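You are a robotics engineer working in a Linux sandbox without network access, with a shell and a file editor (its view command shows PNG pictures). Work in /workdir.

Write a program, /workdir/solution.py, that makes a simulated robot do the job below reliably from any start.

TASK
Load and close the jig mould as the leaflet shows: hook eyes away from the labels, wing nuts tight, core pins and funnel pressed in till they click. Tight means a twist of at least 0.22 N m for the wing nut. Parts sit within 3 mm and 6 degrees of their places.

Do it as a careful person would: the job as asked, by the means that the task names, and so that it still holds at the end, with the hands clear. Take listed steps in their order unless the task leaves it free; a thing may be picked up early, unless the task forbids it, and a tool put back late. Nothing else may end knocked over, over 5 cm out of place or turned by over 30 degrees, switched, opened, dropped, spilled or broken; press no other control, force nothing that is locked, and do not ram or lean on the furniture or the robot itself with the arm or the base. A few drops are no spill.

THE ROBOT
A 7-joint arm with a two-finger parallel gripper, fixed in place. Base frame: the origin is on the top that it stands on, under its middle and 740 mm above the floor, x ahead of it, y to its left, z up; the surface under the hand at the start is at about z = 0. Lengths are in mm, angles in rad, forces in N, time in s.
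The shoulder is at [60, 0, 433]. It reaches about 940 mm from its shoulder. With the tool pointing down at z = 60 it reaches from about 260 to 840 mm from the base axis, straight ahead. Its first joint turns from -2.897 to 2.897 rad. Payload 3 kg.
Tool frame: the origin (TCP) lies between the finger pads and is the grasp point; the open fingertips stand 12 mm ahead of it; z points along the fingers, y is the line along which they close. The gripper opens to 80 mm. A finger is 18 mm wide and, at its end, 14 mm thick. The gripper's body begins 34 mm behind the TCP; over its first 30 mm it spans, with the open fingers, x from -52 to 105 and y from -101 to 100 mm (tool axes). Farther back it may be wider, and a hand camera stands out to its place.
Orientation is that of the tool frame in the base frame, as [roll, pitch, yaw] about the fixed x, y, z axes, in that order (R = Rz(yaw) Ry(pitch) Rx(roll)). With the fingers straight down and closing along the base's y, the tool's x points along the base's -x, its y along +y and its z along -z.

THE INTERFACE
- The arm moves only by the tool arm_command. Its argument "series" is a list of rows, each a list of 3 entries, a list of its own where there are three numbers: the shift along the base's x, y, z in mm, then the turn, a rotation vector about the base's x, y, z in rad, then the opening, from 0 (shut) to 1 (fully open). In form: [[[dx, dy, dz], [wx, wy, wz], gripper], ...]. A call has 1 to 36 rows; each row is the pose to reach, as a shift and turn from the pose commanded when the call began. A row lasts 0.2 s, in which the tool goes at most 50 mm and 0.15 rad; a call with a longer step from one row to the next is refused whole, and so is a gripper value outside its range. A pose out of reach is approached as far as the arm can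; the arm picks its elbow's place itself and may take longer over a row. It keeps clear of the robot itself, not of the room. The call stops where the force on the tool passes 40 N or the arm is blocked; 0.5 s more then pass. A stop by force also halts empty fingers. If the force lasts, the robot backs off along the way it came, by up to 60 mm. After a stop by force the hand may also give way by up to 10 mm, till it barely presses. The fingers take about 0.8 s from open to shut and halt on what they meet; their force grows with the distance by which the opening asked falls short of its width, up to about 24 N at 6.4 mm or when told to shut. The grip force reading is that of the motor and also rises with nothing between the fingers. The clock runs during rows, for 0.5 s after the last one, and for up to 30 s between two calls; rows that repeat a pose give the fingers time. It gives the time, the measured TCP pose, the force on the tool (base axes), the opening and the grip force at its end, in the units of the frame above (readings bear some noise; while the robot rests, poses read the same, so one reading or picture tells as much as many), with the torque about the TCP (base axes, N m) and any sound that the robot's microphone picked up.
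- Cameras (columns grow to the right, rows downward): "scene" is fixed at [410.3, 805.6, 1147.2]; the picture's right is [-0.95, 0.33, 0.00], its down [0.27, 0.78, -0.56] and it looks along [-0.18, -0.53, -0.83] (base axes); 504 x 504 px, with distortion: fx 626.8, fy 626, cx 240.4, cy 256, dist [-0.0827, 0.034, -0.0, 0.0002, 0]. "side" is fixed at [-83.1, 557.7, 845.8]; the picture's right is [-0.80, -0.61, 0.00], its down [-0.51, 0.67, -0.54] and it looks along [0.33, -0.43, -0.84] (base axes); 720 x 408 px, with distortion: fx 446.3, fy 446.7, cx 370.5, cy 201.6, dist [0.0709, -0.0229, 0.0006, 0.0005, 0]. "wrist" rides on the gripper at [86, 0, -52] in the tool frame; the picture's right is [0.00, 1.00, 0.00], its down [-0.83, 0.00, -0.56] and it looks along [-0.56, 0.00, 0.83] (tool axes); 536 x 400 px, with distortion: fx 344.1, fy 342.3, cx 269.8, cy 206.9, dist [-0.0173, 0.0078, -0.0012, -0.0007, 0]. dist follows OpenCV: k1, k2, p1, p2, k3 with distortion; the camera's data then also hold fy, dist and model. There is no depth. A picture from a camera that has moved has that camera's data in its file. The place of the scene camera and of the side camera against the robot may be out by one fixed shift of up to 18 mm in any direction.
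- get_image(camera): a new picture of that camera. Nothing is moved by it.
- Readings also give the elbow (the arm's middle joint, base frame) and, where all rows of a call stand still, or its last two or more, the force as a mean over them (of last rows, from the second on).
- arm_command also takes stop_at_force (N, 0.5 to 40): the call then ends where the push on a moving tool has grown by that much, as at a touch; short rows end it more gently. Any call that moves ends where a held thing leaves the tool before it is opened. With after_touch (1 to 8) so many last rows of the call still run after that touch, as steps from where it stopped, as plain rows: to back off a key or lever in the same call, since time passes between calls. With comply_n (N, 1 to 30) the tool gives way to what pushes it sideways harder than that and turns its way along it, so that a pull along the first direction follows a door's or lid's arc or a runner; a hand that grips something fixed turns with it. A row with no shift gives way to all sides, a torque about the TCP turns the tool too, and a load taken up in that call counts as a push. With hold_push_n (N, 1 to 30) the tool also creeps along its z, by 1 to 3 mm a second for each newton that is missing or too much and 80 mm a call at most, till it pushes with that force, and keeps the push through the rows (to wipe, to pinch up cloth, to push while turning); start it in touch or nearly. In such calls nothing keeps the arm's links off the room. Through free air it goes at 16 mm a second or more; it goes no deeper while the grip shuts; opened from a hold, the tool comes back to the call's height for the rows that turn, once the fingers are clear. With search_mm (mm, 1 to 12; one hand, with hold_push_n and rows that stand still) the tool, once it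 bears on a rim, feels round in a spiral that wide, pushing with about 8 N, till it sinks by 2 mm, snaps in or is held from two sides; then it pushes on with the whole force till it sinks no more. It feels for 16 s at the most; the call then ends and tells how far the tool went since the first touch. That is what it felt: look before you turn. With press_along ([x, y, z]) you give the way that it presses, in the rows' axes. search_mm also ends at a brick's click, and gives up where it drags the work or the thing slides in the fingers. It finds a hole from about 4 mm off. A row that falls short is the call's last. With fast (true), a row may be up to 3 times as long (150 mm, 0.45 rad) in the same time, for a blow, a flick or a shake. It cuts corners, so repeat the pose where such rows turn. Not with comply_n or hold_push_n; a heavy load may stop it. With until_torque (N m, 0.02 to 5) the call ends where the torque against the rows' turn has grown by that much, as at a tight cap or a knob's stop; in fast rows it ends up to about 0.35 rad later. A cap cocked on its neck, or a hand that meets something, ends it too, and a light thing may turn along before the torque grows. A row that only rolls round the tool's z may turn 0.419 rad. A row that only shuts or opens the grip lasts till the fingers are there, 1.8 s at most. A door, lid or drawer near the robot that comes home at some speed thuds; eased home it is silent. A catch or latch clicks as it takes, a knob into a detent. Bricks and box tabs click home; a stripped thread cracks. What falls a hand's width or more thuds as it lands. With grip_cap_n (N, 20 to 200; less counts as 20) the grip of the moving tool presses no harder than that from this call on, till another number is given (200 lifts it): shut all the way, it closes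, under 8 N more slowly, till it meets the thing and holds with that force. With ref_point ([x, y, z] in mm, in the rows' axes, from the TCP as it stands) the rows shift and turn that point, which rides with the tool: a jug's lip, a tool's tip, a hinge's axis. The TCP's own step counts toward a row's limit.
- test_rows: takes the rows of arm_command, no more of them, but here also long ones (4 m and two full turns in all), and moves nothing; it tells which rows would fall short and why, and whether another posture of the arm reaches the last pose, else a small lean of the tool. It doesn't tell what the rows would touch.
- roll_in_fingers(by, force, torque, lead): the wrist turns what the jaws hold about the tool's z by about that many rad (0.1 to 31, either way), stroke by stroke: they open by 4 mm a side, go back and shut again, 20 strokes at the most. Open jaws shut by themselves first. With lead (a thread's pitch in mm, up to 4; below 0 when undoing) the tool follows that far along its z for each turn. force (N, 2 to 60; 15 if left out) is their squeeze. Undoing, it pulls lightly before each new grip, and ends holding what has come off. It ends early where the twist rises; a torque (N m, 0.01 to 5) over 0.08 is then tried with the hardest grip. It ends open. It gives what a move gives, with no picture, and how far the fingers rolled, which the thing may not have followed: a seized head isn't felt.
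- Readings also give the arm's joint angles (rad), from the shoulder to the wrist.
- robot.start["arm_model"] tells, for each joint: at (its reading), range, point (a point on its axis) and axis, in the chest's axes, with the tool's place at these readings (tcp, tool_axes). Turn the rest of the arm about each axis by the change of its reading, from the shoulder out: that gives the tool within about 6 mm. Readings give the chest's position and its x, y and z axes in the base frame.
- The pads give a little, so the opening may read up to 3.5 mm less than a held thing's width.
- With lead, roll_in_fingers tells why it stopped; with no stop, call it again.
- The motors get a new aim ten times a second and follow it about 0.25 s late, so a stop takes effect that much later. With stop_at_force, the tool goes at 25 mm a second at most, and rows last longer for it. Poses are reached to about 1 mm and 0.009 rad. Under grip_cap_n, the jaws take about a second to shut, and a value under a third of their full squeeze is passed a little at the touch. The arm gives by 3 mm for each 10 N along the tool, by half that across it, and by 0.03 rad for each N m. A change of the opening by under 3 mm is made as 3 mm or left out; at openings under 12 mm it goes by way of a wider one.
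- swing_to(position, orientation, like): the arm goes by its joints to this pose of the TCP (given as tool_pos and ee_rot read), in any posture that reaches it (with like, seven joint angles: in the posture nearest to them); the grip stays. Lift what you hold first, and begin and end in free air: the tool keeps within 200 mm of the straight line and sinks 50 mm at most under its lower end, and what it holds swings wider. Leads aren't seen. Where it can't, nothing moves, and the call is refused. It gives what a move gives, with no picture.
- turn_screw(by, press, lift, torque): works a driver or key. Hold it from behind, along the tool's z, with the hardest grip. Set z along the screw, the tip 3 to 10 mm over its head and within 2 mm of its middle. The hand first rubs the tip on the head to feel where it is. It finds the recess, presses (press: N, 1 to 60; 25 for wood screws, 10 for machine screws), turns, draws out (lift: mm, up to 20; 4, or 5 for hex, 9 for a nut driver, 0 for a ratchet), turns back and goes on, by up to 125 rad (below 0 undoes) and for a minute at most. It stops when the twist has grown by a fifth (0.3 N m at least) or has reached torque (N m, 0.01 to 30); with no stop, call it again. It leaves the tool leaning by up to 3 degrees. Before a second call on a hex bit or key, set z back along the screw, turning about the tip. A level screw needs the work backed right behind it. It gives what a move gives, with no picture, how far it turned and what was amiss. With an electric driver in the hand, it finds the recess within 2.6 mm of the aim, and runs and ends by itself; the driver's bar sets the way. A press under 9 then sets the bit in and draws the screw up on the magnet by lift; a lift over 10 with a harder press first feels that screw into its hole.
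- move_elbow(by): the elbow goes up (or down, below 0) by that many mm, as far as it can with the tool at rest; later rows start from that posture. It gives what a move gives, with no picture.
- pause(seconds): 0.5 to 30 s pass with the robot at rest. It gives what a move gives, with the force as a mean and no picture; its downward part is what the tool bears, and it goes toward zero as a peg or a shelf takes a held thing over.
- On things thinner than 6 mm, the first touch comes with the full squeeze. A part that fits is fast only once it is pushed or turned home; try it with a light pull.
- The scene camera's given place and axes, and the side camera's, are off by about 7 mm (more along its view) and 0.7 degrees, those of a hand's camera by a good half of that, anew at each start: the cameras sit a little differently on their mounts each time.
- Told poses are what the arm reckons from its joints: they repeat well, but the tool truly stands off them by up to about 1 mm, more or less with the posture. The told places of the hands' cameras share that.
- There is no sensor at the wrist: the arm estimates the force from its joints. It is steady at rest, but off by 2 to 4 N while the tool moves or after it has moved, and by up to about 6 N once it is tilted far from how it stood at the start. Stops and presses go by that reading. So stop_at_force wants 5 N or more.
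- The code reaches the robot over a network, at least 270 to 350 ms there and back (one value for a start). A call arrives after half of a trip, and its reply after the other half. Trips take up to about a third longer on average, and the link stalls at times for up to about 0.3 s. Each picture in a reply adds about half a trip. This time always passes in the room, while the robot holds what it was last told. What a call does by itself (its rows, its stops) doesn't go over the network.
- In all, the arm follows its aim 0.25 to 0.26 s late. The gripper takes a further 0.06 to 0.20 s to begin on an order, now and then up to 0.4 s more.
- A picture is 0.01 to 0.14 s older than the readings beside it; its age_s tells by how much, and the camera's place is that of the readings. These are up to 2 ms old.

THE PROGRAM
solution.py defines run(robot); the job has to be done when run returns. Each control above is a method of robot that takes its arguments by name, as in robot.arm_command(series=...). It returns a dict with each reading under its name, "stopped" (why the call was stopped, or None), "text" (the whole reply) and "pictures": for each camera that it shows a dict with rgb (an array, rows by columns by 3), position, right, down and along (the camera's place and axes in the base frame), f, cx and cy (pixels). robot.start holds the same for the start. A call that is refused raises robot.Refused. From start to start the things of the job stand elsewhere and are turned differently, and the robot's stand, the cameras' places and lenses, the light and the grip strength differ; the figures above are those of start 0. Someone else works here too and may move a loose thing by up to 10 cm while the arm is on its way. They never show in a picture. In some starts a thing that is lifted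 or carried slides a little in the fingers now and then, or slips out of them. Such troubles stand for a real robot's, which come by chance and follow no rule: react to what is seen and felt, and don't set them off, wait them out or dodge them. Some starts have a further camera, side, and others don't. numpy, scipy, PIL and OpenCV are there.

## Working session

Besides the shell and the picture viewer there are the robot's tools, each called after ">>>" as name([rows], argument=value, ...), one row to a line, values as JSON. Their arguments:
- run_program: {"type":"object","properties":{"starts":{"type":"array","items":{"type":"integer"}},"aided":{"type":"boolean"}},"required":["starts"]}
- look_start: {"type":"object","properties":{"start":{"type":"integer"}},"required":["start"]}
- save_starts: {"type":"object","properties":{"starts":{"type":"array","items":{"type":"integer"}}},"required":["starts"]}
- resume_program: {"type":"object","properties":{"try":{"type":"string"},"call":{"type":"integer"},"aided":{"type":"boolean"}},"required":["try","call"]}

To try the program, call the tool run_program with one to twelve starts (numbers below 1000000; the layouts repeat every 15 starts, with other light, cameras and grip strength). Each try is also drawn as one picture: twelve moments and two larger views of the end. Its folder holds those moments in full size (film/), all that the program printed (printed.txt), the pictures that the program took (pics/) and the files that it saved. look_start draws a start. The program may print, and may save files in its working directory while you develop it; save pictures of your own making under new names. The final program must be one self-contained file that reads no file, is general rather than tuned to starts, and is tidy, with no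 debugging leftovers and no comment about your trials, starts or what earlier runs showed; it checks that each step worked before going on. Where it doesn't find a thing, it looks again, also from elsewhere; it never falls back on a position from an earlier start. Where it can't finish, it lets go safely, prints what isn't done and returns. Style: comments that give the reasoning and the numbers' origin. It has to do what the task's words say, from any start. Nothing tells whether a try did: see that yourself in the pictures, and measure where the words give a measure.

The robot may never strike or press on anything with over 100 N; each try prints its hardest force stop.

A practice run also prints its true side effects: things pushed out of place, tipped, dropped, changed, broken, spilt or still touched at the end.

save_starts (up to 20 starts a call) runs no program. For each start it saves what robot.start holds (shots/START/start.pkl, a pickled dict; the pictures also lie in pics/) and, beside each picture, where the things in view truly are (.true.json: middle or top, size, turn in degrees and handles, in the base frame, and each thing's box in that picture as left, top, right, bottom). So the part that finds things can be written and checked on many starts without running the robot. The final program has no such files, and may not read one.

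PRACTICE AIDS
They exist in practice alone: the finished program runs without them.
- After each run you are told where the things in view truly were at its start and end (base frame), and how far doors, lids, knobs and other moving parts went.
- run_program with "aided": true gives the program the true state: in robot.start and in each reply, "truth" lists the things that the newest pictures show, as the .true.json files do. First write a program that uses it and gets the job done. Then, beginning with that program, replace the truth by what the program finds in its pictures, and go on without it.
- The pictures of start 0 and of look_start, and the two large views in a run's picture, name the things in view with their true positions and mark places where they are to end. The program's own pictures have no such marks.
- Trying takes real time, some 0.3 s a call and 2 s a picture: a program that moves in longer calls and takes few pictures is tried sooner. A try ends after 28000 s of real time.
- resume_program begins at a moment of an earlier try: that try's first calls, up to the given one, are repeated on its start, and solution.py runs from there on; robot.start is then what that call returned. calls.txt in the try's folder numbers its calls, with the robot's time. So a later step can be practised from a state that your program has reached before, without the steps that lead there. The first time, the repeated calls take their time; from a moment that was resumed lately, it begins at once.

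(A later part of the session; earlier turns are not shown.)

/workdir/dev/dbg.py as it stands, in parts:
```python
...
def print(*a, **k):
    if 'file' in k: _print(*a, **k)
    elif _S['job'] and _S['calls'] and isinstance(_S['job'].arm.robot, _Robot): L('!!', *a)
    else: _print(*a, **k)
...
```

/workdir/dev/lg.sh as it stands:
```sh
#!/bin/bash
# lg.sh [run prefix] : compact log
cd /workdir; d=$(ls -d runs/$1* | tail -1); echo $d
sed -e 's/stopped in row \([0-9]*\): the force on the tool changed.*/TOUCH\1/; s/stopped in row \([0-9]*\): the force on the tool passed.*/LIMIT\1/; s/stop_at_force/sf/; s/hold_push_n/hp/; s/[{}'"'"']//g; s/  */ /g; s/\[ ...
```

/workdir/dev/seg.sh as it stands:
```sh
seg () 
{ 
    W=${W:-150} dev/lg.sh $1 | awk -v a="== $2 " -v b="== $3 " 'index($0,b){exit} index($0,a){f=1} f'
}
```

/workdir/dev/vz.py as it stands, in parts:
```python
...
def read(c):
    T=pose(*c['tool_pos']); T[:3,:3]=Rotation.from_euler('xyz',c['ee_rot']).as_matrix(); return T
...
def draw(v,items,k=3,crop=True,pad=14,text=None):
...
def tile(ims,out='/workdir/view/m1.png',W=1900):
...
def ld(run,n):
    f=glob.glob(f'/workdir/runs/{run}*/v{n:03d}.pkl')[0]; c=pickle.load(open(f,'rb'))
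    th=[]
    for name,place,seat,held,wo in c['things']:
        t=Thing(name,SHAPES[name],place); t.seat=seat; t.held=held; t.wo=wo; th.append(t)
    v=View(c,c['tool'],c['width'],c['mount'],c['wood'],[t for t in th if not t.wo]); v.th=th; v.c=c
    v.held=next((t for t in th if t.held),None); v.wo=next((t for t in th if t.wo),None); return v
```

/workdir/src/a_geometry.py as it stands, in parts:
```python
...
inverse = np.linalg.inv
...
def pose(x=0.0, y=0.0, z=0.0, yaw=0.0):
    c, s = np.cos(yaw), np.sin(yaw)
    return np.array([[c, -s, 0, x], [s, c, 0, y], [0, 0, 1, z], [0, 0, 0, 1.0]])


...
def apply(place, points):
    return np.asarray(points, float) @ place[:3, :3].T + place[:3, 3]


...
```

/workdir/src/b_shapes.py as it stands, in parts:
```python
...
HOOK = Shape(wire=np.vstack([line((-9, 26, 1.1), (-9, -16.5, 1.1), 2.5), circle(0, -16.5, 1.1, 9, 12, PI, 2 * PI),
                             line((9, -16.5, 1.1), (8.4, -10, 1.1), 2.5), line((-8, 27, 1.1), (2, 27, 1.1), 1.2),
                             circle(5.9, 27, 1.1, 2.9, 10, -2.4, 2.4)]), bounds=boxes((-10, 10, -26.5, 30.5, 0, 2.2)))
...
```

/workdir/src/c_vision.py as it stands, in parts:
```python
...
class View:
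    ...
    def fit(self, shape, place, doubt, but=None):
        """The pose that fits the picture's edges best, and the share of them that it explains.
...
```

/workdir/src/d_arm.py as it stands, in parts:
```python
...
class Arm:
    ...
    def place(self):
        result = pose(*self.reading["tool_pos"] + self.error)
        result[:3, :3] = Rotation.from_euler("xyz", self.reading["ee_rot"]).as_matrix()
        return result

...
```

```bash
cd /workdir && . dev/seg.sh; W=170 seg 047_start112 1 5 | grep -v swing | cut -c1-170
```

```text
[59] == 1 insert 1 t 98.1 cpu 45 wall 171 
[67] v19 measure red insert True err [-0.2 0.4 -0.] -0.5
[69] v20 measure red insert True err [-0.7 0.6 -0.] -0.4
[71] cmd sf: 7 z 31.4 F [0.5, 0.0, 1.8] T 0.13 w 48.1 
[72] cmd sf: 6 z 23.7 F [0.3, 0.3, 1.4] T 0.1 w 48.1 
[73] closed red insert w 31.3 of 31.5
[75] picked red insert [0. 25. 23.5 180. 11.5 90.] w 31.3 q [0.12 0.41 -0.64 2.92 -2.02 -0.18 -1.52]
[83] v21 held 0.93 [-0.5 0. -0.2 -0.3 0.3 -0.4] err [-1.5 0.3 -0.1] -0.5
[83] v21 mould 0.85 [243.6 -334.41 -0.47] -89.98
[86] v22 held 0.93 [-0.5 0. -0.2 -0.3 0.3 -0.4] err [-1. 0.7 -0.3] 0.0
[86] v22 mould 0.77 [243.82 -334.48 -0.38] -89.89
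[87] cmd sf: 6 z 47.0 F [-0.5, 0.0, 1.1] T 0.1 w 31.3 TOUCH8
[88] cmd hp: 12 z 45.4 F [-1.1, 0.3, 9.6] T 0.02 w 31.3 
[89] v23 held 0.94 [-0.4 0. -0.3 -0.3 0.3 -0.4] err [-0.6 0.6 0.3] -0.1
[89] let go at 4.7
[96] cmd sf: 6 z 52.2 F [0.4, -0.6, 0.5] T 0.15 w 12.5 TOUCH9
[97] cmd hp: 28 z 48.3 F [-3.5, -1.0, 26.6] T 0.23 w 12.5 
[99] pushed 0.7 False
[102] v24 mould 0.8 [243.93 -334.4 -0.26] -90.03
[102] v24 inspect [0. 0.1 0.2 0.8 -0.1 0.1] err [-1. 0.6 -1.3] -0.0
[102] == 2 insert 2 t 162.1 cpu 48 wall 230 
[109] v25 measure blue insert True err [-0.8 0.9 0.] 0.4
[111] v26 measure blue insert True err [-0.7 0.8 -0.] 0.4
[112] cmd sf: 7 z 31.0 F [-1.1, -0.5, 1.9] T 0.18 w 48.1 
[113] cmd sf: 6 z 24.2 F [0.2, -0.7, 1.1] T 0.12 w 48.1 
[114] closed blue insert w 31.0 of 31.5
[116] picked blue insert [0. -14. 23.5 -180. 0. -90.] w 31.0 q [-0.3 0.32 0.02 2.85 0.24 -0.02 -0.69]
[118] cmd z 115.3 F [-0.2, 0.4, 0.7] T 0.04 w 0.0 stopped in row 5: the held thing left the tool; the commande left the tool; the commanded p
[118] !! DROP blue insert at [347.7, -185.5, 115.3] t 187.9 
[118] !! Trying again: the arm stopped in row 5: the held thing left the tool.
[119] v26 seek blue insert [361.26 -183.27 99.97]
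[129] v29 refound blue insert [376.7 -178.4 18. 180. 0. -66.4] err [-1.3 0.6 0.] 179.6 cpu 60
[139] v30 measure blue insert True err [-1.1 0.6 0.] 179.9
[141] v31 measure blue insert True err [-1. 0.5 0.] 179.9
[143] cmd sf: 7 z 23.4 F [-0.1, 0.2, 0.7] T 0.05 w 79.5 
[144] cmd sf: 6 z 16.3 F [-0.3, 0.1, 0.6] T 0.14 w 79.5 
[145] closed blue insert w 71.6 of 71.5
[147] picked blue insert [0.2 0. 2.1 0. -20.1 180.] w 71.6 q [0.51 0.63 -0.62 2.5 2.39 0.04 -1.23]
[147] set aside 1.19
[147] set down [497.6 58.6 21.5 180. 68.2 23.9]
[156] cmd sf: 6 z 21.7 F [-2.6, -0.5, 2.7] T 0.03 w 71.6 TOUCH15
[158] v31 seek blue insert [490. 55.21 18.2]
[169] v34 refound blue insert [479.1 49.7 18. -180. 0. -156.2] err [-0.9 0.7 0.] -0.2 cpu 79
[180] v35 measure blue insert True err [-0.7 1. 0.] -0.1
[182] v36 measure blue insert True err [-0.9 1. 0.] -0.2
[183] cmd sf: 7 z 24.3 F [1.0, -0.5, 0.0] T 0.21 w 80.0 
[184] cmd sf: 6 z 16.0 F [1.3, -1.2, 0.1] T 0.17 w 80.0 
[185] closed blue insert w 71.6 of 71.5
[187] picked blue insert [-0.2 0. 2.1 0. -20.1 -0.] w 71.6 q [-0.77 0.63 0.59 2.41 -2.23 0.13 1.48]
[187] set aside 1.19
[187] set down [497.7 58.6 21.5 -180. -68.2 -156.2]
[193] cmd sf: 6 z 19.6 F [-3.3, 0.1, 3.3] T 0.14 w 71.6 
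[195] v36 seek blue insert [490.11 55.26 18.2]
[206] v39 refound blue insert [490.2 55.9 16. -23.9 90. 0.] err [-0.6 0.5 0.] -155.1 cpu 90
[211] v40 measure blue insert True err [-0.9 0.2 0.] -154.8
[213] v41 measure blue insert True err [-0.5 0.4 0.] -155.1
[215] cmd sf: 7 z 30.2 F [0.1, -0.5, 1.3] T 0.13 w 80.0 
[216] cmd sf: 6 z 22.7 F [0.0, 0.1, 1.3] T 0.06 w 80.0 
[217] closed blue insert w 71.9 of 71.5
[219] picked blue insert [-6.4 0. 8.8 180. -69.9 -0.] w 71.9 q [-0.91 0.9 1. 2.23 -1.03 1.07 -2.71]
[219] set aside 1.19
[219] set down [493.5 56.8 5.9 0. 21.8 -156.1]
[226] cmd sf: 6 z 16.3 F [-1.5, 0.9, 5.1] T 0.12 w 71.9 
[228] v41 seek blue insert [490.45 55.41 14.3]
[239] v44 refound blue insert [488.4 54.8 18. -180. 0. -155.2] err [-0.6 0.8 0.] 179.8 cpu 103
[244] v45 measure blue insert True err [-0.6 0.9 0.] -180.0
[246] v46 measure blue insert True err [-0.8 0.8 0.] -180.0
[248] cmd sf: 7 z 23.3 F [1.2, -1.5, 1.1] T 0.24 w 80.0 
[249] cmd sf: 6 z 16.0 F [1.5, -0.4, 0.9] T 0.12 w 80.0 
[250] closed blue insert w 71.6 of 71.5
[252] picked blue insert [-0.2 0. 2.1 0. -20.1 0.] w 71.6 q [-0.88 0.69 0.68 2.42 -2.1 0.19 1.28]
[252] set aside 1.19
[252] set down [497.7 58.7 21.5 -180. -68.2 -155.]
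[258] cmd sf: 6 z 19.7 F [-1.7, 0.1, 2.4] T 0.24 w 71.6 
[260] v46 seek blue insert [490.13 55.12 18.2]
[271] v49 refound blue insert [490.7 56.2 16. -155.4 -90. 0.] err [-0.1 1. 0.] 154.6 cpu 115
[276] v50 measure blue insert True err [-0.3 0.6 0.] 155.0
[278] v51 measure blue insert True err [-0.2 0.4 0.] 154.7
[280] cmd sf: 7 z 29.5 F [-0.7, 0.0, 1.5] T 0.19 w 80.0 
[281] cmd sf: 6 z 23.1 F [-1.1, 0.8, 1.1] T 0.13 w 80.0 
[282] closed blue insert w 71.9 of 71.5
[284] picked blue insert [6.4 0. 8.8 -180. -69.9 180.] w 71.9 q [-0.95 0.97 1.05 2.22 -1.09 1.15 -2.68]
[284] set aside 1.19
[284] set down [492.9 56.5 6. 0. -21.8 24.7]
[291] cmd sf: 6 z 15.7 F [-3.2, -0.1, 2.4] T 0.21 w 71.9 TOUCH16
[293] v51 seek blue insert [489.91 55.07 14.31]
[304] v54 refound blue insert [486.5 54.6 0. 0. 0. 23.9] err [-1.5 0.6 0.] -0.1 cpu 126
[310] v55 measure blue insert True err [-1.3 0.3 0.] -0.2
[312] v56 measure blue insert True err [-1.4 0.3 0.] -0.4
[313] cmd sf: 7 z 32.1 F [0.4, -0.7, 1.7] T 0.24 w 48.1 
[314] cmd sf: 6 z 22.4 F [0.6, -0.8, 0.5] T 0.12 w 48.1 
[315] closed blue insert w 31.3 of 31.5
[317] picked blue insert [0. -14. 23.5 -180. 0. -90.] w 31.3 q [-0.99 0.73 0.88 2.44 -1.29 0.57 -1.]
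[319] cmd z 115.1 F [-0.2, 1.2, 0.0] T 0.1 w 0.0 stopped in row 6: the held thing left the tool; the commande left the tool; the commanded p
[319] !! DROP blue insert at [447.1, -123.3, 115.3] t 544.4 
[319] !! Trying again: the arm stopped in row 6: the held thing left the tool.
[320] v56 seek blue insert [450.59 -109.39 101.43]
[330] v59 refound blue insert [441.9 -85.7 18. 180. 0. -33.] err [-1.1 0.3 0.] 180.0 cpu 137
[335] v60 measure blue insert True err [-1. 0.8 0.] -179.8
[337] v61 measure blue insert True err [-1. 0.2 0.] 179.9
[339] cmd sf: 7 z 23.8 F [1.5, -0.4, 1.5] T 0.29 w 48.1 
[340] cmd sf: 6 z 15.8 F [1.2, -0.9, 1.3] T 0.25 w 48.1 
[341] closed blue insert w 31.6 of 31.5
[343] picked blue insert [0. -20.2 2.1 0. -20.1 90.] w 31.6 q [-1.34 0.71 0.72 2.59 -1.19 0.11 -0.55]
[343] set aside 1.19
[343] set down [490.9 56.8 40.1 111.8 0. -78.1]
[349] cmd sf: 6 z 20.6 F [-2.8, 0.9, 6.3] T 0.17 w 31.6 
[351] v61 seek blue insert [482.75 55.11 36.77]
[362] v64 refound blue insert [458.4 50. 0. 0. 0. -77.9] err [-0.6 1. 0.] 0.1 cpu 153
[367] v65 measure blue insert True err [-0.3 1.3 0.] 0.1
[369] v66 measure blue insert True err [-0.5 1.2 0.] -0.1
[370] cmd sf: 7 z 31.8 F [0.3, -0.5, 1.3] T 0.19 w 47.6 
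[371] cmd sf: 6 z 23.6 F [0.5, -1.1, 1.4] T 0.22 w 47.6 
[372] closed blue insert w 31.3 of 31.5
[374] picked blue insert [0. -14. 23.5 -180. 0. -90.] w 31.3 q [-0.64 0.47 0.54 2.6 -1.09 0.27 0.71]
[379] v67 held 0.83 [-0. 0. -0.3 0. 0. -0.2] err [0.1 1. -0.2] 0.1
[379] v67 mould 0.76 [244.59 -334.11 -0.27] -90.08
[382] v68 held 0.84 [-0.1 0. -0.4 0.1 0.3 -0.3] err [-0.7 1.3 0.4] 0.1
[382] v68 mould 0.83 [244.65 -333.91 0.06] -89.96
[385] cmd sf: 6 z 45.1 F [-0.9, 1.2, 2.1] T 0.21 w 31.3 TOUCH10
[386] cmd hp: 12 z 43.5 F [-0.1, 0.3, 10.1] T 0.16 w 31.3 
[387] v69 held 0.84 [-0.1 0.1 -0.3 0.1 0.4 -0.3] err [-0.2 1. 0.3] 0.0
[387] let go at 2.3
[394] cmd sf: 6 z 50.2 F [-0.8, -0.4, 2.7] T 0.23 w 12.5 TOUCH10
[395] cmd hp: 28 z 48.3 F [-1.8, -1.1, 26.0] T 0.27 w 12.5 
[397] pushed 0.3 False
[400] v70 mould 0.72 [244.62 -334.09 -0.19] -89.96
[400] v70 inspect [-0.1 0.1 0.3 0.6 0. -0.] err [-0.4 0.9 -0.2] 0.0
[400] == 3 insert 3 t 680.9 cpu 155 wall 674 
[407] v71 measure yellow insert True err [-1.4 0.7 -0.] -0.2
[409] v72 measure yellow insert True err [-1.1 0.9 -0.] -0.4
[411] cmd sf: 7 z 32.6 F [0.4, -0.2, 1.3] T 0.08 w 48.4 
[412] cmd sf: 6 z 23.2 F [0.0, 0.2, 0.3] T 0.13 w 48.4 
[413] closed yellow insert w 31.3 of 31.5
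[415] picked yellow insert [0. -14. 23.5 180. 0. 90.] w 31.3 q [-1.26 0.42 0.68 2.83 -1.65 0.26 -2.21]
[423] v73 held 0.88 [-0.6 0. -0. -0. -0.2 -0.2] err [-0.3 0.7 -0.6] 0.4
[423] v73 mould 0.84 [244.74 -334.18 -0.08] -89.88
[426] v74 held 0.86 [-0.7 0. 0. 0. -0.2 -0.3] err [-0.7 1.3 -0.8] 0.4
[426] v74 mould 0.87 [244.59 -333.85 0.06] -89.92
[429] cmd sf: 6 z 47.9 F [-1.8, 0.2, 0.2] T 0.12 w 31.3 TOUCH7
[430] cmd hp: 12 z 45.4 F [-4.2, -1.8, 9.3] T 0.21 w 31.3 
[431] v75 held 0.85 [-0.5 -0. 0. -0.1 -0.4 -0.3] err [-0.3 0.7 -0.7] -0.1
[431] let go at 4.2
[438] cmd sf: 6 z 52.9 F [-0.1, -1.7, 1.4] T 0.1 w 12.5 TOUCH7
[439] cmd hp: 28 z 49.5 F [-4.9, 0.7, 28.1] T 0.13 w 12.5 
[441] pushed 1.4 False
[445] cmd sf: 6 z 50.5 F [1.2, -0.2, 1.8] T 0.15 w 12.5 TOUCH11
[446] cmd hp: 28 z 48.1 F [-4.8, 4.2, 28.6] T 0.06 w 12.2 
[448] pushed -0.0 False
[452] cmd sf: 6 z 48.3 F [0.2, -1.4, 1.8] T 0.11 w 12.5 TOUCH11
[453] cmd hp: 28 z 48.1 F [-4.8, 2.5, 29.1] T 0.1 w 12.8 
[455] pushed -0.0 False
[458] v76 mould 0.66 [244.64 -334.03 0.53] -90.03
[458] v76 inspect [0.3 0.2 -0.1 0.2 0.1 0.1] err [-0.4 1. 0.5] -0.0
[458] == 4 insert 4 t 768.9 cpu 159 wall 748 
[464] v77 measure green insert True err [-0.6 1.1 -0.] 0.1
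[466] v78 measure green insert True err [-0.5 0.9 -0.] 0.2
[468] cmd sf: 7 z 31.5 F [0.4, -0.1, 1.4] T 0.2 w 80.0 
[469] cmd sf: 6 z 23.8 F [-0.1, -0.9, 1.4] T 0.18 w 80.0 
[470] closed green insert w 71.3 of 71.5
[472] picked green insert [0. 0. 23.5 180. 0. -0.] w 71.3 q [-2.37 0.35 0.5 2.9 -1.96 0.17 -1.87]
[476] v79 held 0.86 [-0.5 0. 0.3 -0.2 -0.4 0.1] err [-0.6 0.5 -0.3] -0.2
[476] v79 mould 0.84 [244.46 -334.1 -0.16] -90.09
[479] v80 held 0.77 [-0.5 0. 0.3 -0.2 -0.5 0.] err [-0.9 1.1 -0.] -0.1
[479] v80 mould 0.76 [244.53 -334.13 -0.19] -90.13
[481] cmd sf: 6 z 46.8 F [0.3, -0.2, -2.5] T 0.09 w 71.3 TOUCH9
[482] cmd hp: 12 z 46.3 F [0.2, 1.9, 11.1] T 0.13 w 71.3 
[483] v81 held 0.88 [-0.4 0.1 0.2 -0.2 -0.3 0.] err [-0.3 0.4 -0.6] -0.0
[483] let go at 4.6
[490] cmd sf: 6 z 52.2 F [-0.2, -1.1, 1.1] T 0.19 w 11.9 TOUCH9
[491] cmd hp: 28 z 48.2 F [-4.9, 2.4, 27.5] T 0.08 w 12.8 
[494] pushed 0.4 False
[497] v82 mould 0.73 [244.71 -333.78 0.27] -90.19
[497] v82 inspect [0.5 0.3 1.1 1.1 -0. 1.6] err [-0.5 1.2 -1.7] -0.2
```

```bash
cd /workdir && . dev/seg.sh; W=150 seg 047_start107 10 99 | grep -v swing | tail -32; W=150 seg 047_start109 4 6 | grep -v swing | cut -c1-150
```

```text
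[367] == 10 dowel 1 t 591.1 cpu 81 wall 614 
[374] v65 measure dowel True err [-0.5 0.6 -0.] 0.0
[376] v66 measure dowel True err [-0.4 0.4 -0.] 0.0
[377] cmd sf: 7 z 52.6 F [1.5, -1.9, 0.8] T 0.13 w 30.0 
[378] cmd sf: 6 z 43.6 F [1.8, -3.1, 0.0] T 0.11 w 30.0 
[379] closed dowel w 11.0 of 11.2
[381] cmd z 62.8 F [2.0, -2.3, 0.7] T -0.01 w 0.0 stopped in row 1: the held thing left the tool; the commande left the tool; the commanded p
[381] !! DROP dowel at [259.6, -386.5, 62.7] t 617.2 
[381] !! Trying again: the arm stopped in row 1: the held thing left the tool.
[383] v66 seek dowel [258.69 -385.2 46.]
[441] v84 refound dowel [212.1 -252.4 17.4 -45.1 90. 0.] err [-58.8 106.8 -9.6] 0.0 cpu 106
[449] v85 measure dowel False err [-58.8 106.8 -9.6] 0.0
[449] !! Trying again: the dowel is not where it was.
[449] v85 seek dowel [226.24 -238.24 17.4]
[536] v106 refound dowel [251.5 -144.8 36.8 -40.1 90. 0.] err [-18.2 213.1 9.8] 0.0 cpu 138
[542] v107 measure dowel True err [-22.2 216.6 9.8] 0.0
[544] v108 measure dowel True err [-23.6 218.9 9.8] 0.0
[546] cmd sf: 7 z 54.3 F [0.3, -2.1, 4.1] T -0.04 w 30.0 
[547] cmd sf: 6 z 46.7 F [-0.9, 1.2, 3.3] T 0.2 w 30.0 
[551] !! Trying again: the fingers did not close on the dowel.
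[552] v108 seek dowel [261.37 -126.1 36.79]
[644] v129 refound dowel [298.8 14.3 33.5 -170.4 66. -119.9] err [25.6 373.3 -1.5] 0.0 cpu 169
[644] !! Gave up on dowel 1: no way to the dowel.
[645] cmd z 215.5 F [2.4, -3.0, 2.9] T -0.07 w 80.0 out of reach, approached as fa
[646] cmd z 218.3 F [2.0, -3.1, -0.5] T -0.06 w 80.0 out of reach, approached as fa
[647] cmd z 220.7 F [1.2, -2.5, 1.6] T -0.05 w 80.0 out of reach, approached as fa
[648] cmd z 223.5 F [0.1, -3.3, 1.3] T -0.08 w 80.0 out of reach, approached as fa
[648] !! Not done: dowel 1, dowel 2, checking hook 1, checking hook 2, checking hook 3, checking hook 4, the cover, drawing the mould out, washer 1, w
[648] == end t 997.6 cpu 170 wall 913
[215] == 4 insert 4 t 369.2 cpu 67 wall 396 
[221] v41 measure green insert True err [-0.9 0.6 -0.] 0.1
[223] v42 measure green insert True err [-0.9 0.4 -0.] 0.1
[225] cmd sf: 7 z 31.9 F [0.5, -2.2, 0.6] T 0.25 w 48.0 
[226] cmd sf: 6 z 23.9 F [0.7, -1.3, -0.1] T 0.17 w 48.0 
[229] !! Trying again: the fingers did not close on the green insert.
[244] v43 mould 0.8 [244.12 67.21 0.52] -90.19
[290] survey 13 views; mount [-2.5 -1.8 -0.6 0.3 -0. -0.1] strangers 11 cpu 110
[290] mould base 244,67,-90; leaflet 433,93,-90; rack 204,-240,-104; cover 358,61,-88; green insert 264,310,-89; core pin 350,-210,0; core pin 327,-25
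[296] v57 measure green insert True err [-0.1 0.6 -0.] -0.2
[298] v58 measure green insert True err [-0.2 0.6 -0.] -0.2
[300] cmd sf: 7 z 31.4 F [0.0, 0.2, 0.3] T 0.08 w 48.0 
[301] cmd sf: 6 z 23.8 F [-0.1, -0.6, 1.0] T 0.19 w 48.0 
[302] closed green insert w 31.6 of 31.5
[304] picked green insert [0. -14. 23.5 180. 0. 90.] w 31.6 q [-0.28 0.72 0.98 2.63 -1.49 0.58 -1.12]
[312] v59 held 0.82 [-0.1 0. 0.3 -0.1 -0.3 0.1] err [-1.1 1. -0.8] 0.5
[312] v59 mould 0.87 [245.01 67.27 0.27] -90.19
[315] v60 held 0.78 [-0.1 -0. 0.4 -0.1 -0.4 0.1] err [-0.5 0.6 0.2] 0.0
[315] v60 mould 0.82 [244.83 67.21 0.51] -90.19
[317] cmd sf: 6 z 47.7 F [0.8, -1.8, -1.3] T 0.19 w 31.6 TOUCH8
[318] cmd hp: 12 z 45.3 F [0.8, -1.2, 9.5] T 0.18 w 31.6 
[319] v61 held 0.82 [-0. 0. 0.4 -0.2 -0.5 0.1] err [-0.8 0.7 -0.3] -0.1
[319] let go at 3.2
[326] cmd sf: 6 z 51.3 F [0.2, -0.6, -0.5] T -0.01 w 12.4 TOUCH11
[327] cmd hp: 28 z 47.7 F [0.5, -3.5, 29.1] T 0.0 w 12.7 
[329] pushed -0.8 False
[332] v62 mould 0.73 [244.67 67.05 0.27] -89.98
[332] v62 inspect [-0.2 0.2 -0.2 -0.2 0. -0.2] err [-0.3 1. 0.3] 0.0
[332] == 5 hook 1 t 574.3 cpu 113 wall 566 
[338] v63 measure hook True err [0.2 1. 0.4] 0.7
[340] v64 measure hook True err [0.3 0.8 0.4] 0.7
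[341] cmd sf: 7 z 36.2 F [0.8, 0.4, 1.0] T 0.18 w 16.1 
[342] cmd sf: 6 z 28.9 F [1.2, 0.6, 0.6] T 0.18 w 16.1 
[343] closed hook w 0.6 of 1.2
[345] picked hook [-9. 6.5 10.2 180. 0. 90.] w 0.6 q [-0.85 0.4 -0.25 2.64 -2.42 -0.14 -1.57]
[349] v65 held 0.76 [-0.4 -0. 0.3 -0. -0. 0.] err [-0.3 0.6 0.6] -0.2
[349] v65 mould 0.82 [244.34 66.74 -0.2] -90.13
[352] v66 held 0.83 [-0.4 -0.1 0.3 0. 0. -0.] err [-0.8 1.4 -0.2] -0.1
[352] v66 mould 0.8 [244.3 66.97 -0.17] -90.18
[353] cmd sf: 6 z 48.4 F [1.7, -1.0, -0.5] T 0.04 w 0.6 TOUCH5
[353] let go at 4.4
[358] v67 mould 0.82 [244.28 66.9 -0.1] -90.2
[358] v67 inspect [0. -3.3 -0.1 0.3 0.1 0.4] err [0.6 0.1 -0.4] -0.2
[358] !! Trying again: the hook does not lie in its place.
[359] v67 seek hook [243.56 139.05 34.6]
[369] v70 refound hook [239.6 141.2 34.6 0. 0. -90.] err [-1.4 2.2 0.7] -0.0 cpu 128
[374] v71 measure hook True err [-1.3 1.5 0.7] 1.2
[376] v72 measure hook True err [0.7 -0.1 0.7] 0.9
[378] cmd sf: 7 z 52.3 F [-0.3, -0.7, 0.4] T -0.01 w 16.1 
[379] cmd sf: 6 z 48.7 F [-0.1, -1.1, 1.2] T 0.06 w 16.1 TOUCH7
[380] !! Trying again: the fingers touched something on their way to the hook.
[381] v72 seek hook [243.72 138.93 35.69]
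[391] v75 refound hook [240. 140.8 35.7 0. 0. -90.3] err [-1. 1.8 1.8] -0.3 cpu 139
[396] v76 measure hook True err [-0.6 1.4 1.8] 0.2
[398] v77 measure hook True err [-0.5 1.4 1.8] -0.2
[400] cmd sf: 7 z 53.0 F [1.2, -0.4, 1.7] T 0.13 w 15.8 
[401] cmd sf: 6 z 48.9 F [0.7, -0.4, 1.4] T 0.06 w 15.8 TOUCH8
[404] !! Trying again: the fingers did not close on the hook.
[405] v77 seek hook [242.55 140.38 36.77]
[415] v80 refound hook [239.4 140.3 33.8 0. 0. -89.6] err [-1.6 1.3 -0.1] 0.4 cpu 153
[421] v81 measure hook True err [0.6 0.1 -0.1] -1.1
[423] v82 measure hook True err [0.5 1. -0.1] 0.3
[425] cmd sf: 7 z 52.9 F [0.3, -1.3, -0.8] T 0.03 w 16.4 
[426] cmd sf: 6 z 46.6 F [-0.5, -1.1, -2.4] T 0.01 w 16.4 
[427] closed hook w 0.6 of 1.2
[429] picked hook [-9. 8.8 12. 180. 20.1 90.] w 0.6 q [-0.39 0.34 0.73 2.95 -0.36 0.29 -2.42]
[437] v83 held 0.74 [0.5 0. 0.4 -0.1 0.3 0.1] err [0. 0.6 0.6] -0.2
[437] v83 mould 0.81 [244.4 66.93 -0.1] -90.16
[440] v84 held 0.59 [0.5 0. 0.4 -0.1 0.3 0.1] err [-0.1 0.7 0.4] -0.2
[440] v84 mould 0.77 [244.38 66.88 -0.03] -90.22
[441] cmd sf: 6 z 46.5 F [0.8, -0.4, 1.3] T 0.22 w 0.6 
[441] let go at 0.4
[446] v85 mould 0.83 [244.46 66.77 0.1] -90.17
[446] v85 inspect [0.7 -1.7 -0.1 0. -0.1 -0.8] err [-0.3 0.9 -0.2] -0.2
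```

```bash
cd /workdir/dev && cat > t32.py <<'P'
from vz import *
import re
ims=[]
for d in sorted(glob.glob('/workdir/runs/04[67]*')):
    run=os.path.basename(d); log=open(d+'/log.txt').read()
    for m in re.finditer(r' v(\d+) inspect (\[.*?\]|None) (err \[.*?\])?',log):
        v=ld(run,int(m.group(1))); t=v.wo
        if t is None or t.name!='hook': continue
        out=[]
        for dy in (-4,-3,-2,-1,0,1,2,3):
            p,s=v.fit(HOOK,t.place@pose(0,dy),[1,.3,.3,.005,.005,.02]); o=inverse(t.place)@p
            out.append(f'{o[1,3]:.1f}:{s:.2f}')
        T=[x for x in v.c['truth'] if 'hook' in x['name']]; x=min(T,key=lambda x:np.linalg.norm(x['centre']-t.place[:3,3]))
        print(run,m.group(1),'true',apply(inverse(t.place),x['centre']).round(1),'got',np.array(m.group(2)[1:-1].split(),float)[:2],' '.join(out))
        if run.endswith('109'): ims.append(draw(v,[(HOOK,t.place)],k=4,pad=30))
tile(ims)
P
python t32.py
```

```text
046_start103 39 true [ 1.  -0.6  1.9] got [-0.8 -0.6] -4.1:0.56 -2.8:0.55 -1.8:0.59 -0.6:0.67 0.3:0.67 0.7:0.72 1.9:0.51 2.9:0.59
046_start103 44 true [-0.1 -0.4  2.6] got [ 0.4 -0.6] -3.9:0.57 -3.6:0.66 -1.6:0.50 -0.9:0.70 -0.5:0.74 1.5:0.62 1.8:0.70 3.5:0.50
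046_start103 49 true [-0.1 -0.4  1.5] got [0.1 0. ] -4.2:0.53 -3.0:0.50 -2.1:0.61 -1.1:0.62 0.3:0.80 0.6:0.86 1.1:0.77 2.9:0.70
046_start103 54 true [-0.1 -0.6  1.2] got [0.2 0.1] -3.9:0.54 -2.8:0.63 -2.2:0.61 -0.4:0.77 0.0:0.77 0.4:0.72 2.4:0.65 2.8:0.70
046_start91 77 true [-0.4  1.2  0.9] got [-0.3  0.1] -4.1:0.39 -2.6:0.51 -1.8:0.47 -0.3:0.53 0.1:0.70 0.9:0.66 2.6:0.41 2.8:0.45
046_start91 82 true [-0.3  1.3  1.2] got [0.2 0.7] -3.9:0.46 -2.3:0.53 -2.0:0.57 -1.9:0.59 0.7:0.71 1.1:0.70 2.0:0.60 3.5:0.64
046_start91 89 true [-0.9  1.4  1.2] got [-0.   0.5] -4.0:0.56 -2.2:0.60 -2.2:0.58 0.2:0.80 0.3:0.81 0.4:0.82 1.7:0.62 2.9:0.66
046_start92 39 true [-0.1  1.1  1.2] got [ 1.  -0.6] -3.7:0.47 -3.4:0.59 -2.4:0.55 -1.0:0.55 -0.3:0.65 0.2:0.59 1.9:0.51 3.0:0.56
046_start92 44 true [1.3 1.6 1.3] got [ 1.  -0.1] -4.4:0.48 -3.0:0.64 -2.4:0.58 -1.0:0.57 -0.1:0.75 0.4:0.73 2.5:0.56 2.7:0.61
046_start92 50 true [0.3 6.  2.3] got [0.1 4.2] -3.7:0.51 -3.2:0.52 -1.9:0.49 -0.8:0.55 0.1:0.58 1.4:0.58 1.8:0.57 3.8:0.75
046_start96 39 true [-0.4 -0.1  1.4] got [-0.1  0.4] -2.8:0.69 -2.0:0.72 -1.5:0.68 -0.1:0.87 0.1:0.88 0.6:0.74 1.5:0.72 2.4:0.70
046_start96 44 true [-0.5 -1.1  1.1] got [ 0.7 -0.7] -3.7:0.75 -2.6:0.64 -2.4:0.64 -1.0:0.87 -0.7:0.78 0.5:0.69 2.0:0.74 2.3:0.75
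046_start96 49 true [-0.4  0.5  0.8] got [0.6 0.3] -3.2:0.42 -2.2:0.51 -1.8:0.49 -1.5:0.54 -0.0:0.93 0.1:0.86 2.4:0.74 2.6:0.79
046_start96 54 true [-0.8 -1.7  2. ] got [-0.9 -0.1] -3.4:0.71 -2.9:0.70 -2.1:0.79 -1.5:0.72 -0.4:0.82 0.2:0.64 1.7:0.65 2.4:0.74
046_start97 47 true [-0.4 -2.7  1.3] got [-0.5 -1.7] -3.2:0.59 -2.7:0.60 -1.9:0.74 -1.4:0.72 -0.4:0.61 0.6:0.58 1.9:0.57 2.3:0.59
046_start97 52 true [ 0.  -1.   0.9] got [ 0.1 -0.7] -3.9:0.67 -2.9:0.68 -1.1:0.85 -0.8:0.89 -0.7:0.89 0.4:0.67 1.9:0.80 2.1:0.80
046_start97 57 true [0.1 0.7 0.6] got [0.5 0.1] -4.5:0.60 -2.3:0.69 -1.4:0.70 -0.9:0.68 0.4:0.86 0.6:0.87 0.9:0.84 3.3:0.73
046_start97 62 true [ 1.  -0.6  1.5] got [0.6 2.5] -4.1:0.58 -3.1:0.56 -1.5:0.66 -0.1:0.75 0.1:0.76 0.3:0.77 2.5:0.74 2.6:0.74
046_start99 49 true [0.5 1.5 1.1] got [0.8 0.7] -3.7:0.55 -3.2:0.52 -1.7:0.67 -1.0:0.62 0.8:0.79 0.9:0.84 1.0:0.82 3.2:0.75
046_start99 54 true [0.3 0.4 1.4] got [ 0.4 -0.2] -3.2:0.77 -3.1:0.76 -2.0:0.67 -0.6:0.83 -0.5:0.84 -0.4:0.84 2.1:0.73 2.2:0.74
047_start106 55 true [-0.3  0.6  1.2] got [ 0.2 -0.7] -3.7:0.54 -3.2:0.59 -1.4:0.70 -1.2:0.67 -0.6:0.64 0.8:0.63 1.0:0.65 2.9:0.64
047_start106 60 true [-0.   1.6  1.1] got [0.7 0.2] -4.4:0.57 -2.4:0.74 -2.2:0.71 0.1:0.87 0.2:0.79 0.3:0.82 1.6:0.74 2.7:0.74
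047_start106 67 true [0.3 0.6 1.3] got [ 0.3 -0.6] -3.1:0.71 -2.9:0.72 -0.8:0.85 -0.7:0.79 -0.6:0.82 1.0:0.69 1.8:0.63 2.2:0.65
047_start106 72 true [1.1 1.8 1.4] got [1.2 0.3] -4.2:0.46 -1.8:0.66 -1.7:0.54 -0.7:0.56 0.5:0.73 0.6:0.74 0.7:0.75 3.0:0.56
047_start107 49 true [0.1 1.8 1.6] got [0.2 0.8] -4.2:0.59 -2.7:0.62 -1.7:0.68 -1.4:0.68 0.3:0.74 0.8:0.76 2.6:0.65 2.9:0.71
047_start107 54 true [1.2 1.  1.3] got [ 0.9 -0.3] -3.7:0.46 -3.2:0.60 -1.7:0.57 -0.7:0.66 -0.4:0.63 0.8:0.59 2.0:0.58 2.6:0.57
047_start107 59 true [0.  1.3 0.8] got [0.1 0.7] -4.0:0.52 -2.8:0.51 -1.8:0.68 -1.1:0.62 0.5:0.81 0.8:0.81 1.4:0.72 3.1:0.66
047_start107 64 true [0.8 0.7 0.6] got [0.4 0.3] -3.7:0.43 -3.2:0.61 -1.7:0.67 -1.4:0.71 0.6:0.63 0.8:0.84 1.8:0.71 3.0:0.66
047_start109 67 true [ 0.1 -0.6  1.6] got [ 0.  -3.3] -3.5:0.63 -3.3:0.60 -1.6:0.62 -1.0:0.65 0.6:0.63 0.7:0.63 1.7:0.55 2.9:0.54
047_start109 85 true [1.  0.3 1.4] got [ 0.7 -1.7] -3.7:0.45 -2.8:0.43 -1.7:0.55 -1.3:0.53 -0.2:0.54 1.4:0.50 1.6:0.51 3.0:0.47
047_start109 90 true [0.5 0.1 1.3] got [-1.1 -1.3] -4.8:0.51 -2.8:0.59 -1.8:0.53 -1.1:0.61 -0.5:0.62 1.1:0.63 2.3:0.51 3.1:0.60
047_start109 95 true [0.7 1.2 1.1] got [0.2 0.5] -4.2:0.47 -3.0:0.45 -1.8:0.49 -1.4:0.47 0.7:0.78 0.8:0.77 0.8:0.75 3.3:0.56
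047_start109 100 true [ 1.5 -0.   1. ] got [ 0.9 -0.5] -3.2:0.60 -3.0:0.59 -2.8:0.61 -0.5:0.65 -0.3:0.66 -0.2:0.64 2.2:0.46 2.4:0.54
047_start111 63 true [ 0.9 -0.7  1.5] got [0.1 0.1] -2.9:0.66 -1.8:0.67 -1.6:0.69 -0.3:0.86 -0.1:0.87 0.5:0.80 1.8:0.65 2.4:0.66
047_start111 68 true [ 0.7 -0.5  1.2] got [ 0.6 -0.5] -3.7:0.73 -2.5:0.62 -1.6:0.60 -0.9:0.87 -0.6:0.84 0.5:0.73 2.0:0.74 2.2:0.76
047_start111 73 true [ 1.  -0.3  0.9] got [ 0.7 -0.7] -3.2:0.64 -3.0:0.56 -2.0:0.68 -0.4:0.91 -0.4:0.91 -0.2:0.87 1.1:0.72 3.2:0.77
047_start111 78 true [0.9 0.2 0.8] got [ 0.4 -0.1] -2.9:0.69 -2.6:0.74 -1.5:0.65 -0.1:0.87 -0.0:0.87 0.1:0.86 1.5:0.72 2.7:0.79
047_start112 87 true [ 1.9 -0.8  1.5] got [ 1.1 -1.9] -4.1:0.42 -3.0:0.74 -2.3:0.83 -0.9:0.73 -0.6:0.78 -0.0:0.71 2.1:0.76 2.1:0.75
047_start112 92 true [1.4 1.6 1.5] got [0.7 0.2] -3.8:0.63 -2.2:0.71 -1.6:0.61 -1.0:0.69 0.5:0.88 0.6:0.86 1.3:0.70 3.1:0.77
047_start112 97 true [1.  1.6 0.8] got [0.2 0.3] -2.8:0.68 -2.5:0.68 -1.6:0.66 0.1:0.89 0.2:0.90 0.2:0.90 1.4:0.65 2.6:0.73
047_start112 118 true [0.6 0.4 2.4] got [ 0.3 -2.4] -4.3:0.57 -2.7:0.66 -2.1:0.61 -1.9:0.63 -0.2:0.72 0.3:0.58 2.0:0.60 3.2:0.63
047_start114 53 true [-0.1 -1.1  1.3] got [-0.2 -0.4] -3.5:0.51 -2.8:0.63 -2.7:0.59 -0.3:0.83 -0.2:0.82 -0.1:0.82 2.2:0.70 2.4:0.68
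047_start114 58 true [1.  0.  2.2] got [ 0.4 -0.7] -3.2:0.69 -3.2:0.69 -0.7:0.74 -0.6:0.76 -0.5:0.75 1.2:0.60 1.9:0.64 2.0:0.59
047_start114 65 true [-0.  -0.6  1.2] got [-0.1  0.7] -4.2:0.58 -1.9:0.67 -1.6:0.69 -1.4:0.63 0.7:0.87 0.8:0.86 2.2:0.68 3.3:0.71
047_start114 70 true [ 0.8 -1.1  1.2] got [ 0.6 -1.2] -3.5:0.62 -3.1:0.65 -1.9:0.58 -0.7:0.73 -0.3:0.75 0.4:0.72 1.4:0.66 2.6:0.58
```

View /workdir/view/m1.png

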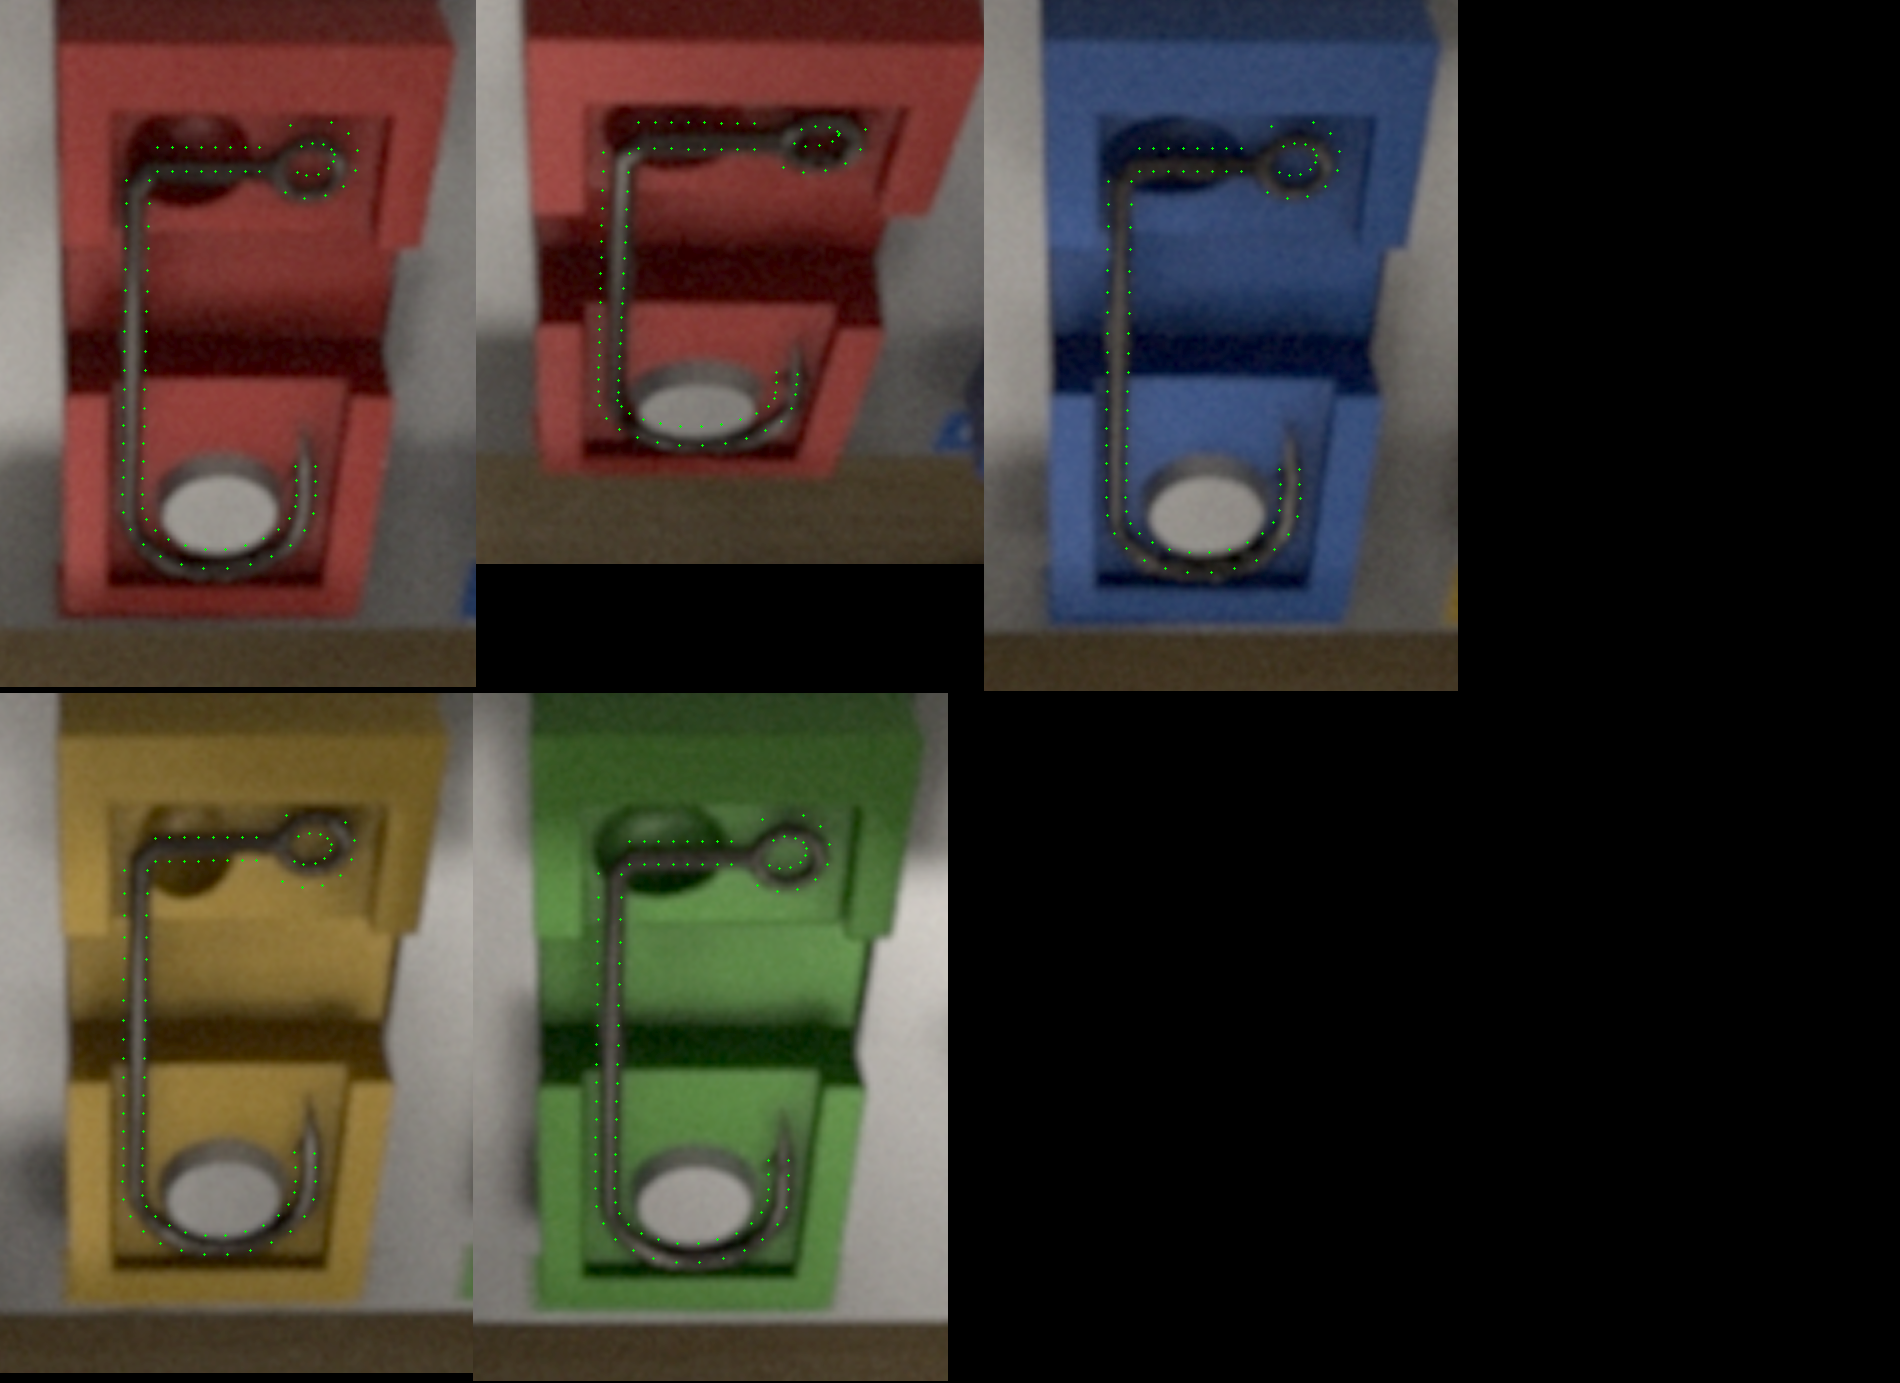

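```bash
cd /workdir && for d in runs/04[2-7]*; do n=$(grep -c "left the tool" $d/log.txt 2>/dev/null); p=$(grep -c " picked " $d/log.txt 2>/dev/null); echo "$d picks $p"; grep -h "picked\|!! DROP\|cmd.*left the tool" $d/log.txt 2>/dev/null | awk '/picked/{k++; last=$3" "$4} /cmd.*left the tool/{print "    after pick", k, last, $1, $3,$4}' ; done 2>/dev/null | grep -B1 after | grep -v '^--'; grep -c . runs/047_start107/calls.txt; sed -n '48,56p;116,123p;378,383p' runs/047_start107/calls.txt | cut -c1-200
```

```text
runs/042_start15 picks 5
    after pick   [506] {} z
    after pick 5 wing nut [738] {} z
    after pick 5 wing nut [775] {'until_torque': 0.45}
    after pick 5 wing nut [873] {'until_torque': 0.45}
runs/043_start32 picks 3
    after pick 3 yellow insert [120] {} z
runs/044_start63 picks 22
    after pick 11 cover [ [428] {} z
    after pick 21 funnel [ [1777] {} z
runs/046_start91 picks 19
    after pick 3 yellow insert [193] {} z
    after pick 14 wing nut [823] {'until_torque': 0.45}
runs/046_start99 picks 18
    after pick 11 wing nut [663] {} z
    after pick 15 core pin [1264] {} z
runs/047_start106 picks 20
    after pick 11 cover [ [597] {} z
    after pick 14 wing nut [735] {'until_torque': 0.45}
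    after pick 15 wing nut [813] {'until_torque': 0.45}
    after pick 15 wing nut [834] {'until_torque': 0.45}
    after pick 15 wing nut [963] {} z
    after pick 15 wing nut [977] {} z
runs/047_start107 picks 8
    after pick   [53] {} z
    after pick 1 red insert [121] {} z
    after pick 8 hook [ [381] {} z
runs/047_start112 picks 16
    after pick 2 blue insert [118] {} z
    after pick 8 blue insert [319] {} z
648
48 92.3 s arm_command
49 95.3 s arm_command
50 98.0 s arm_command
51 99.6 s arm_command
52 101.2 s arm_command
53 102.6 s arm_command
54 103.7 s arm_command
55 104.8 s arm_command
56 106.6 s arm_command
116 203.6 s arm_command
117 206.7 s arm_command
118 209.4 s arm_command
119 210.9 s arm_command
120 212.4 s arm_command
121 213.3 s arm_command
122 214.4 s arm_command
123 216.1 s arm_command
378 613.3 s arm_command
379 614.9 s arm_command
380 616.4 s arm_command
381 617.2 s arm_command
382 618.3 s arm_command
383 619.8 s arm_command
```

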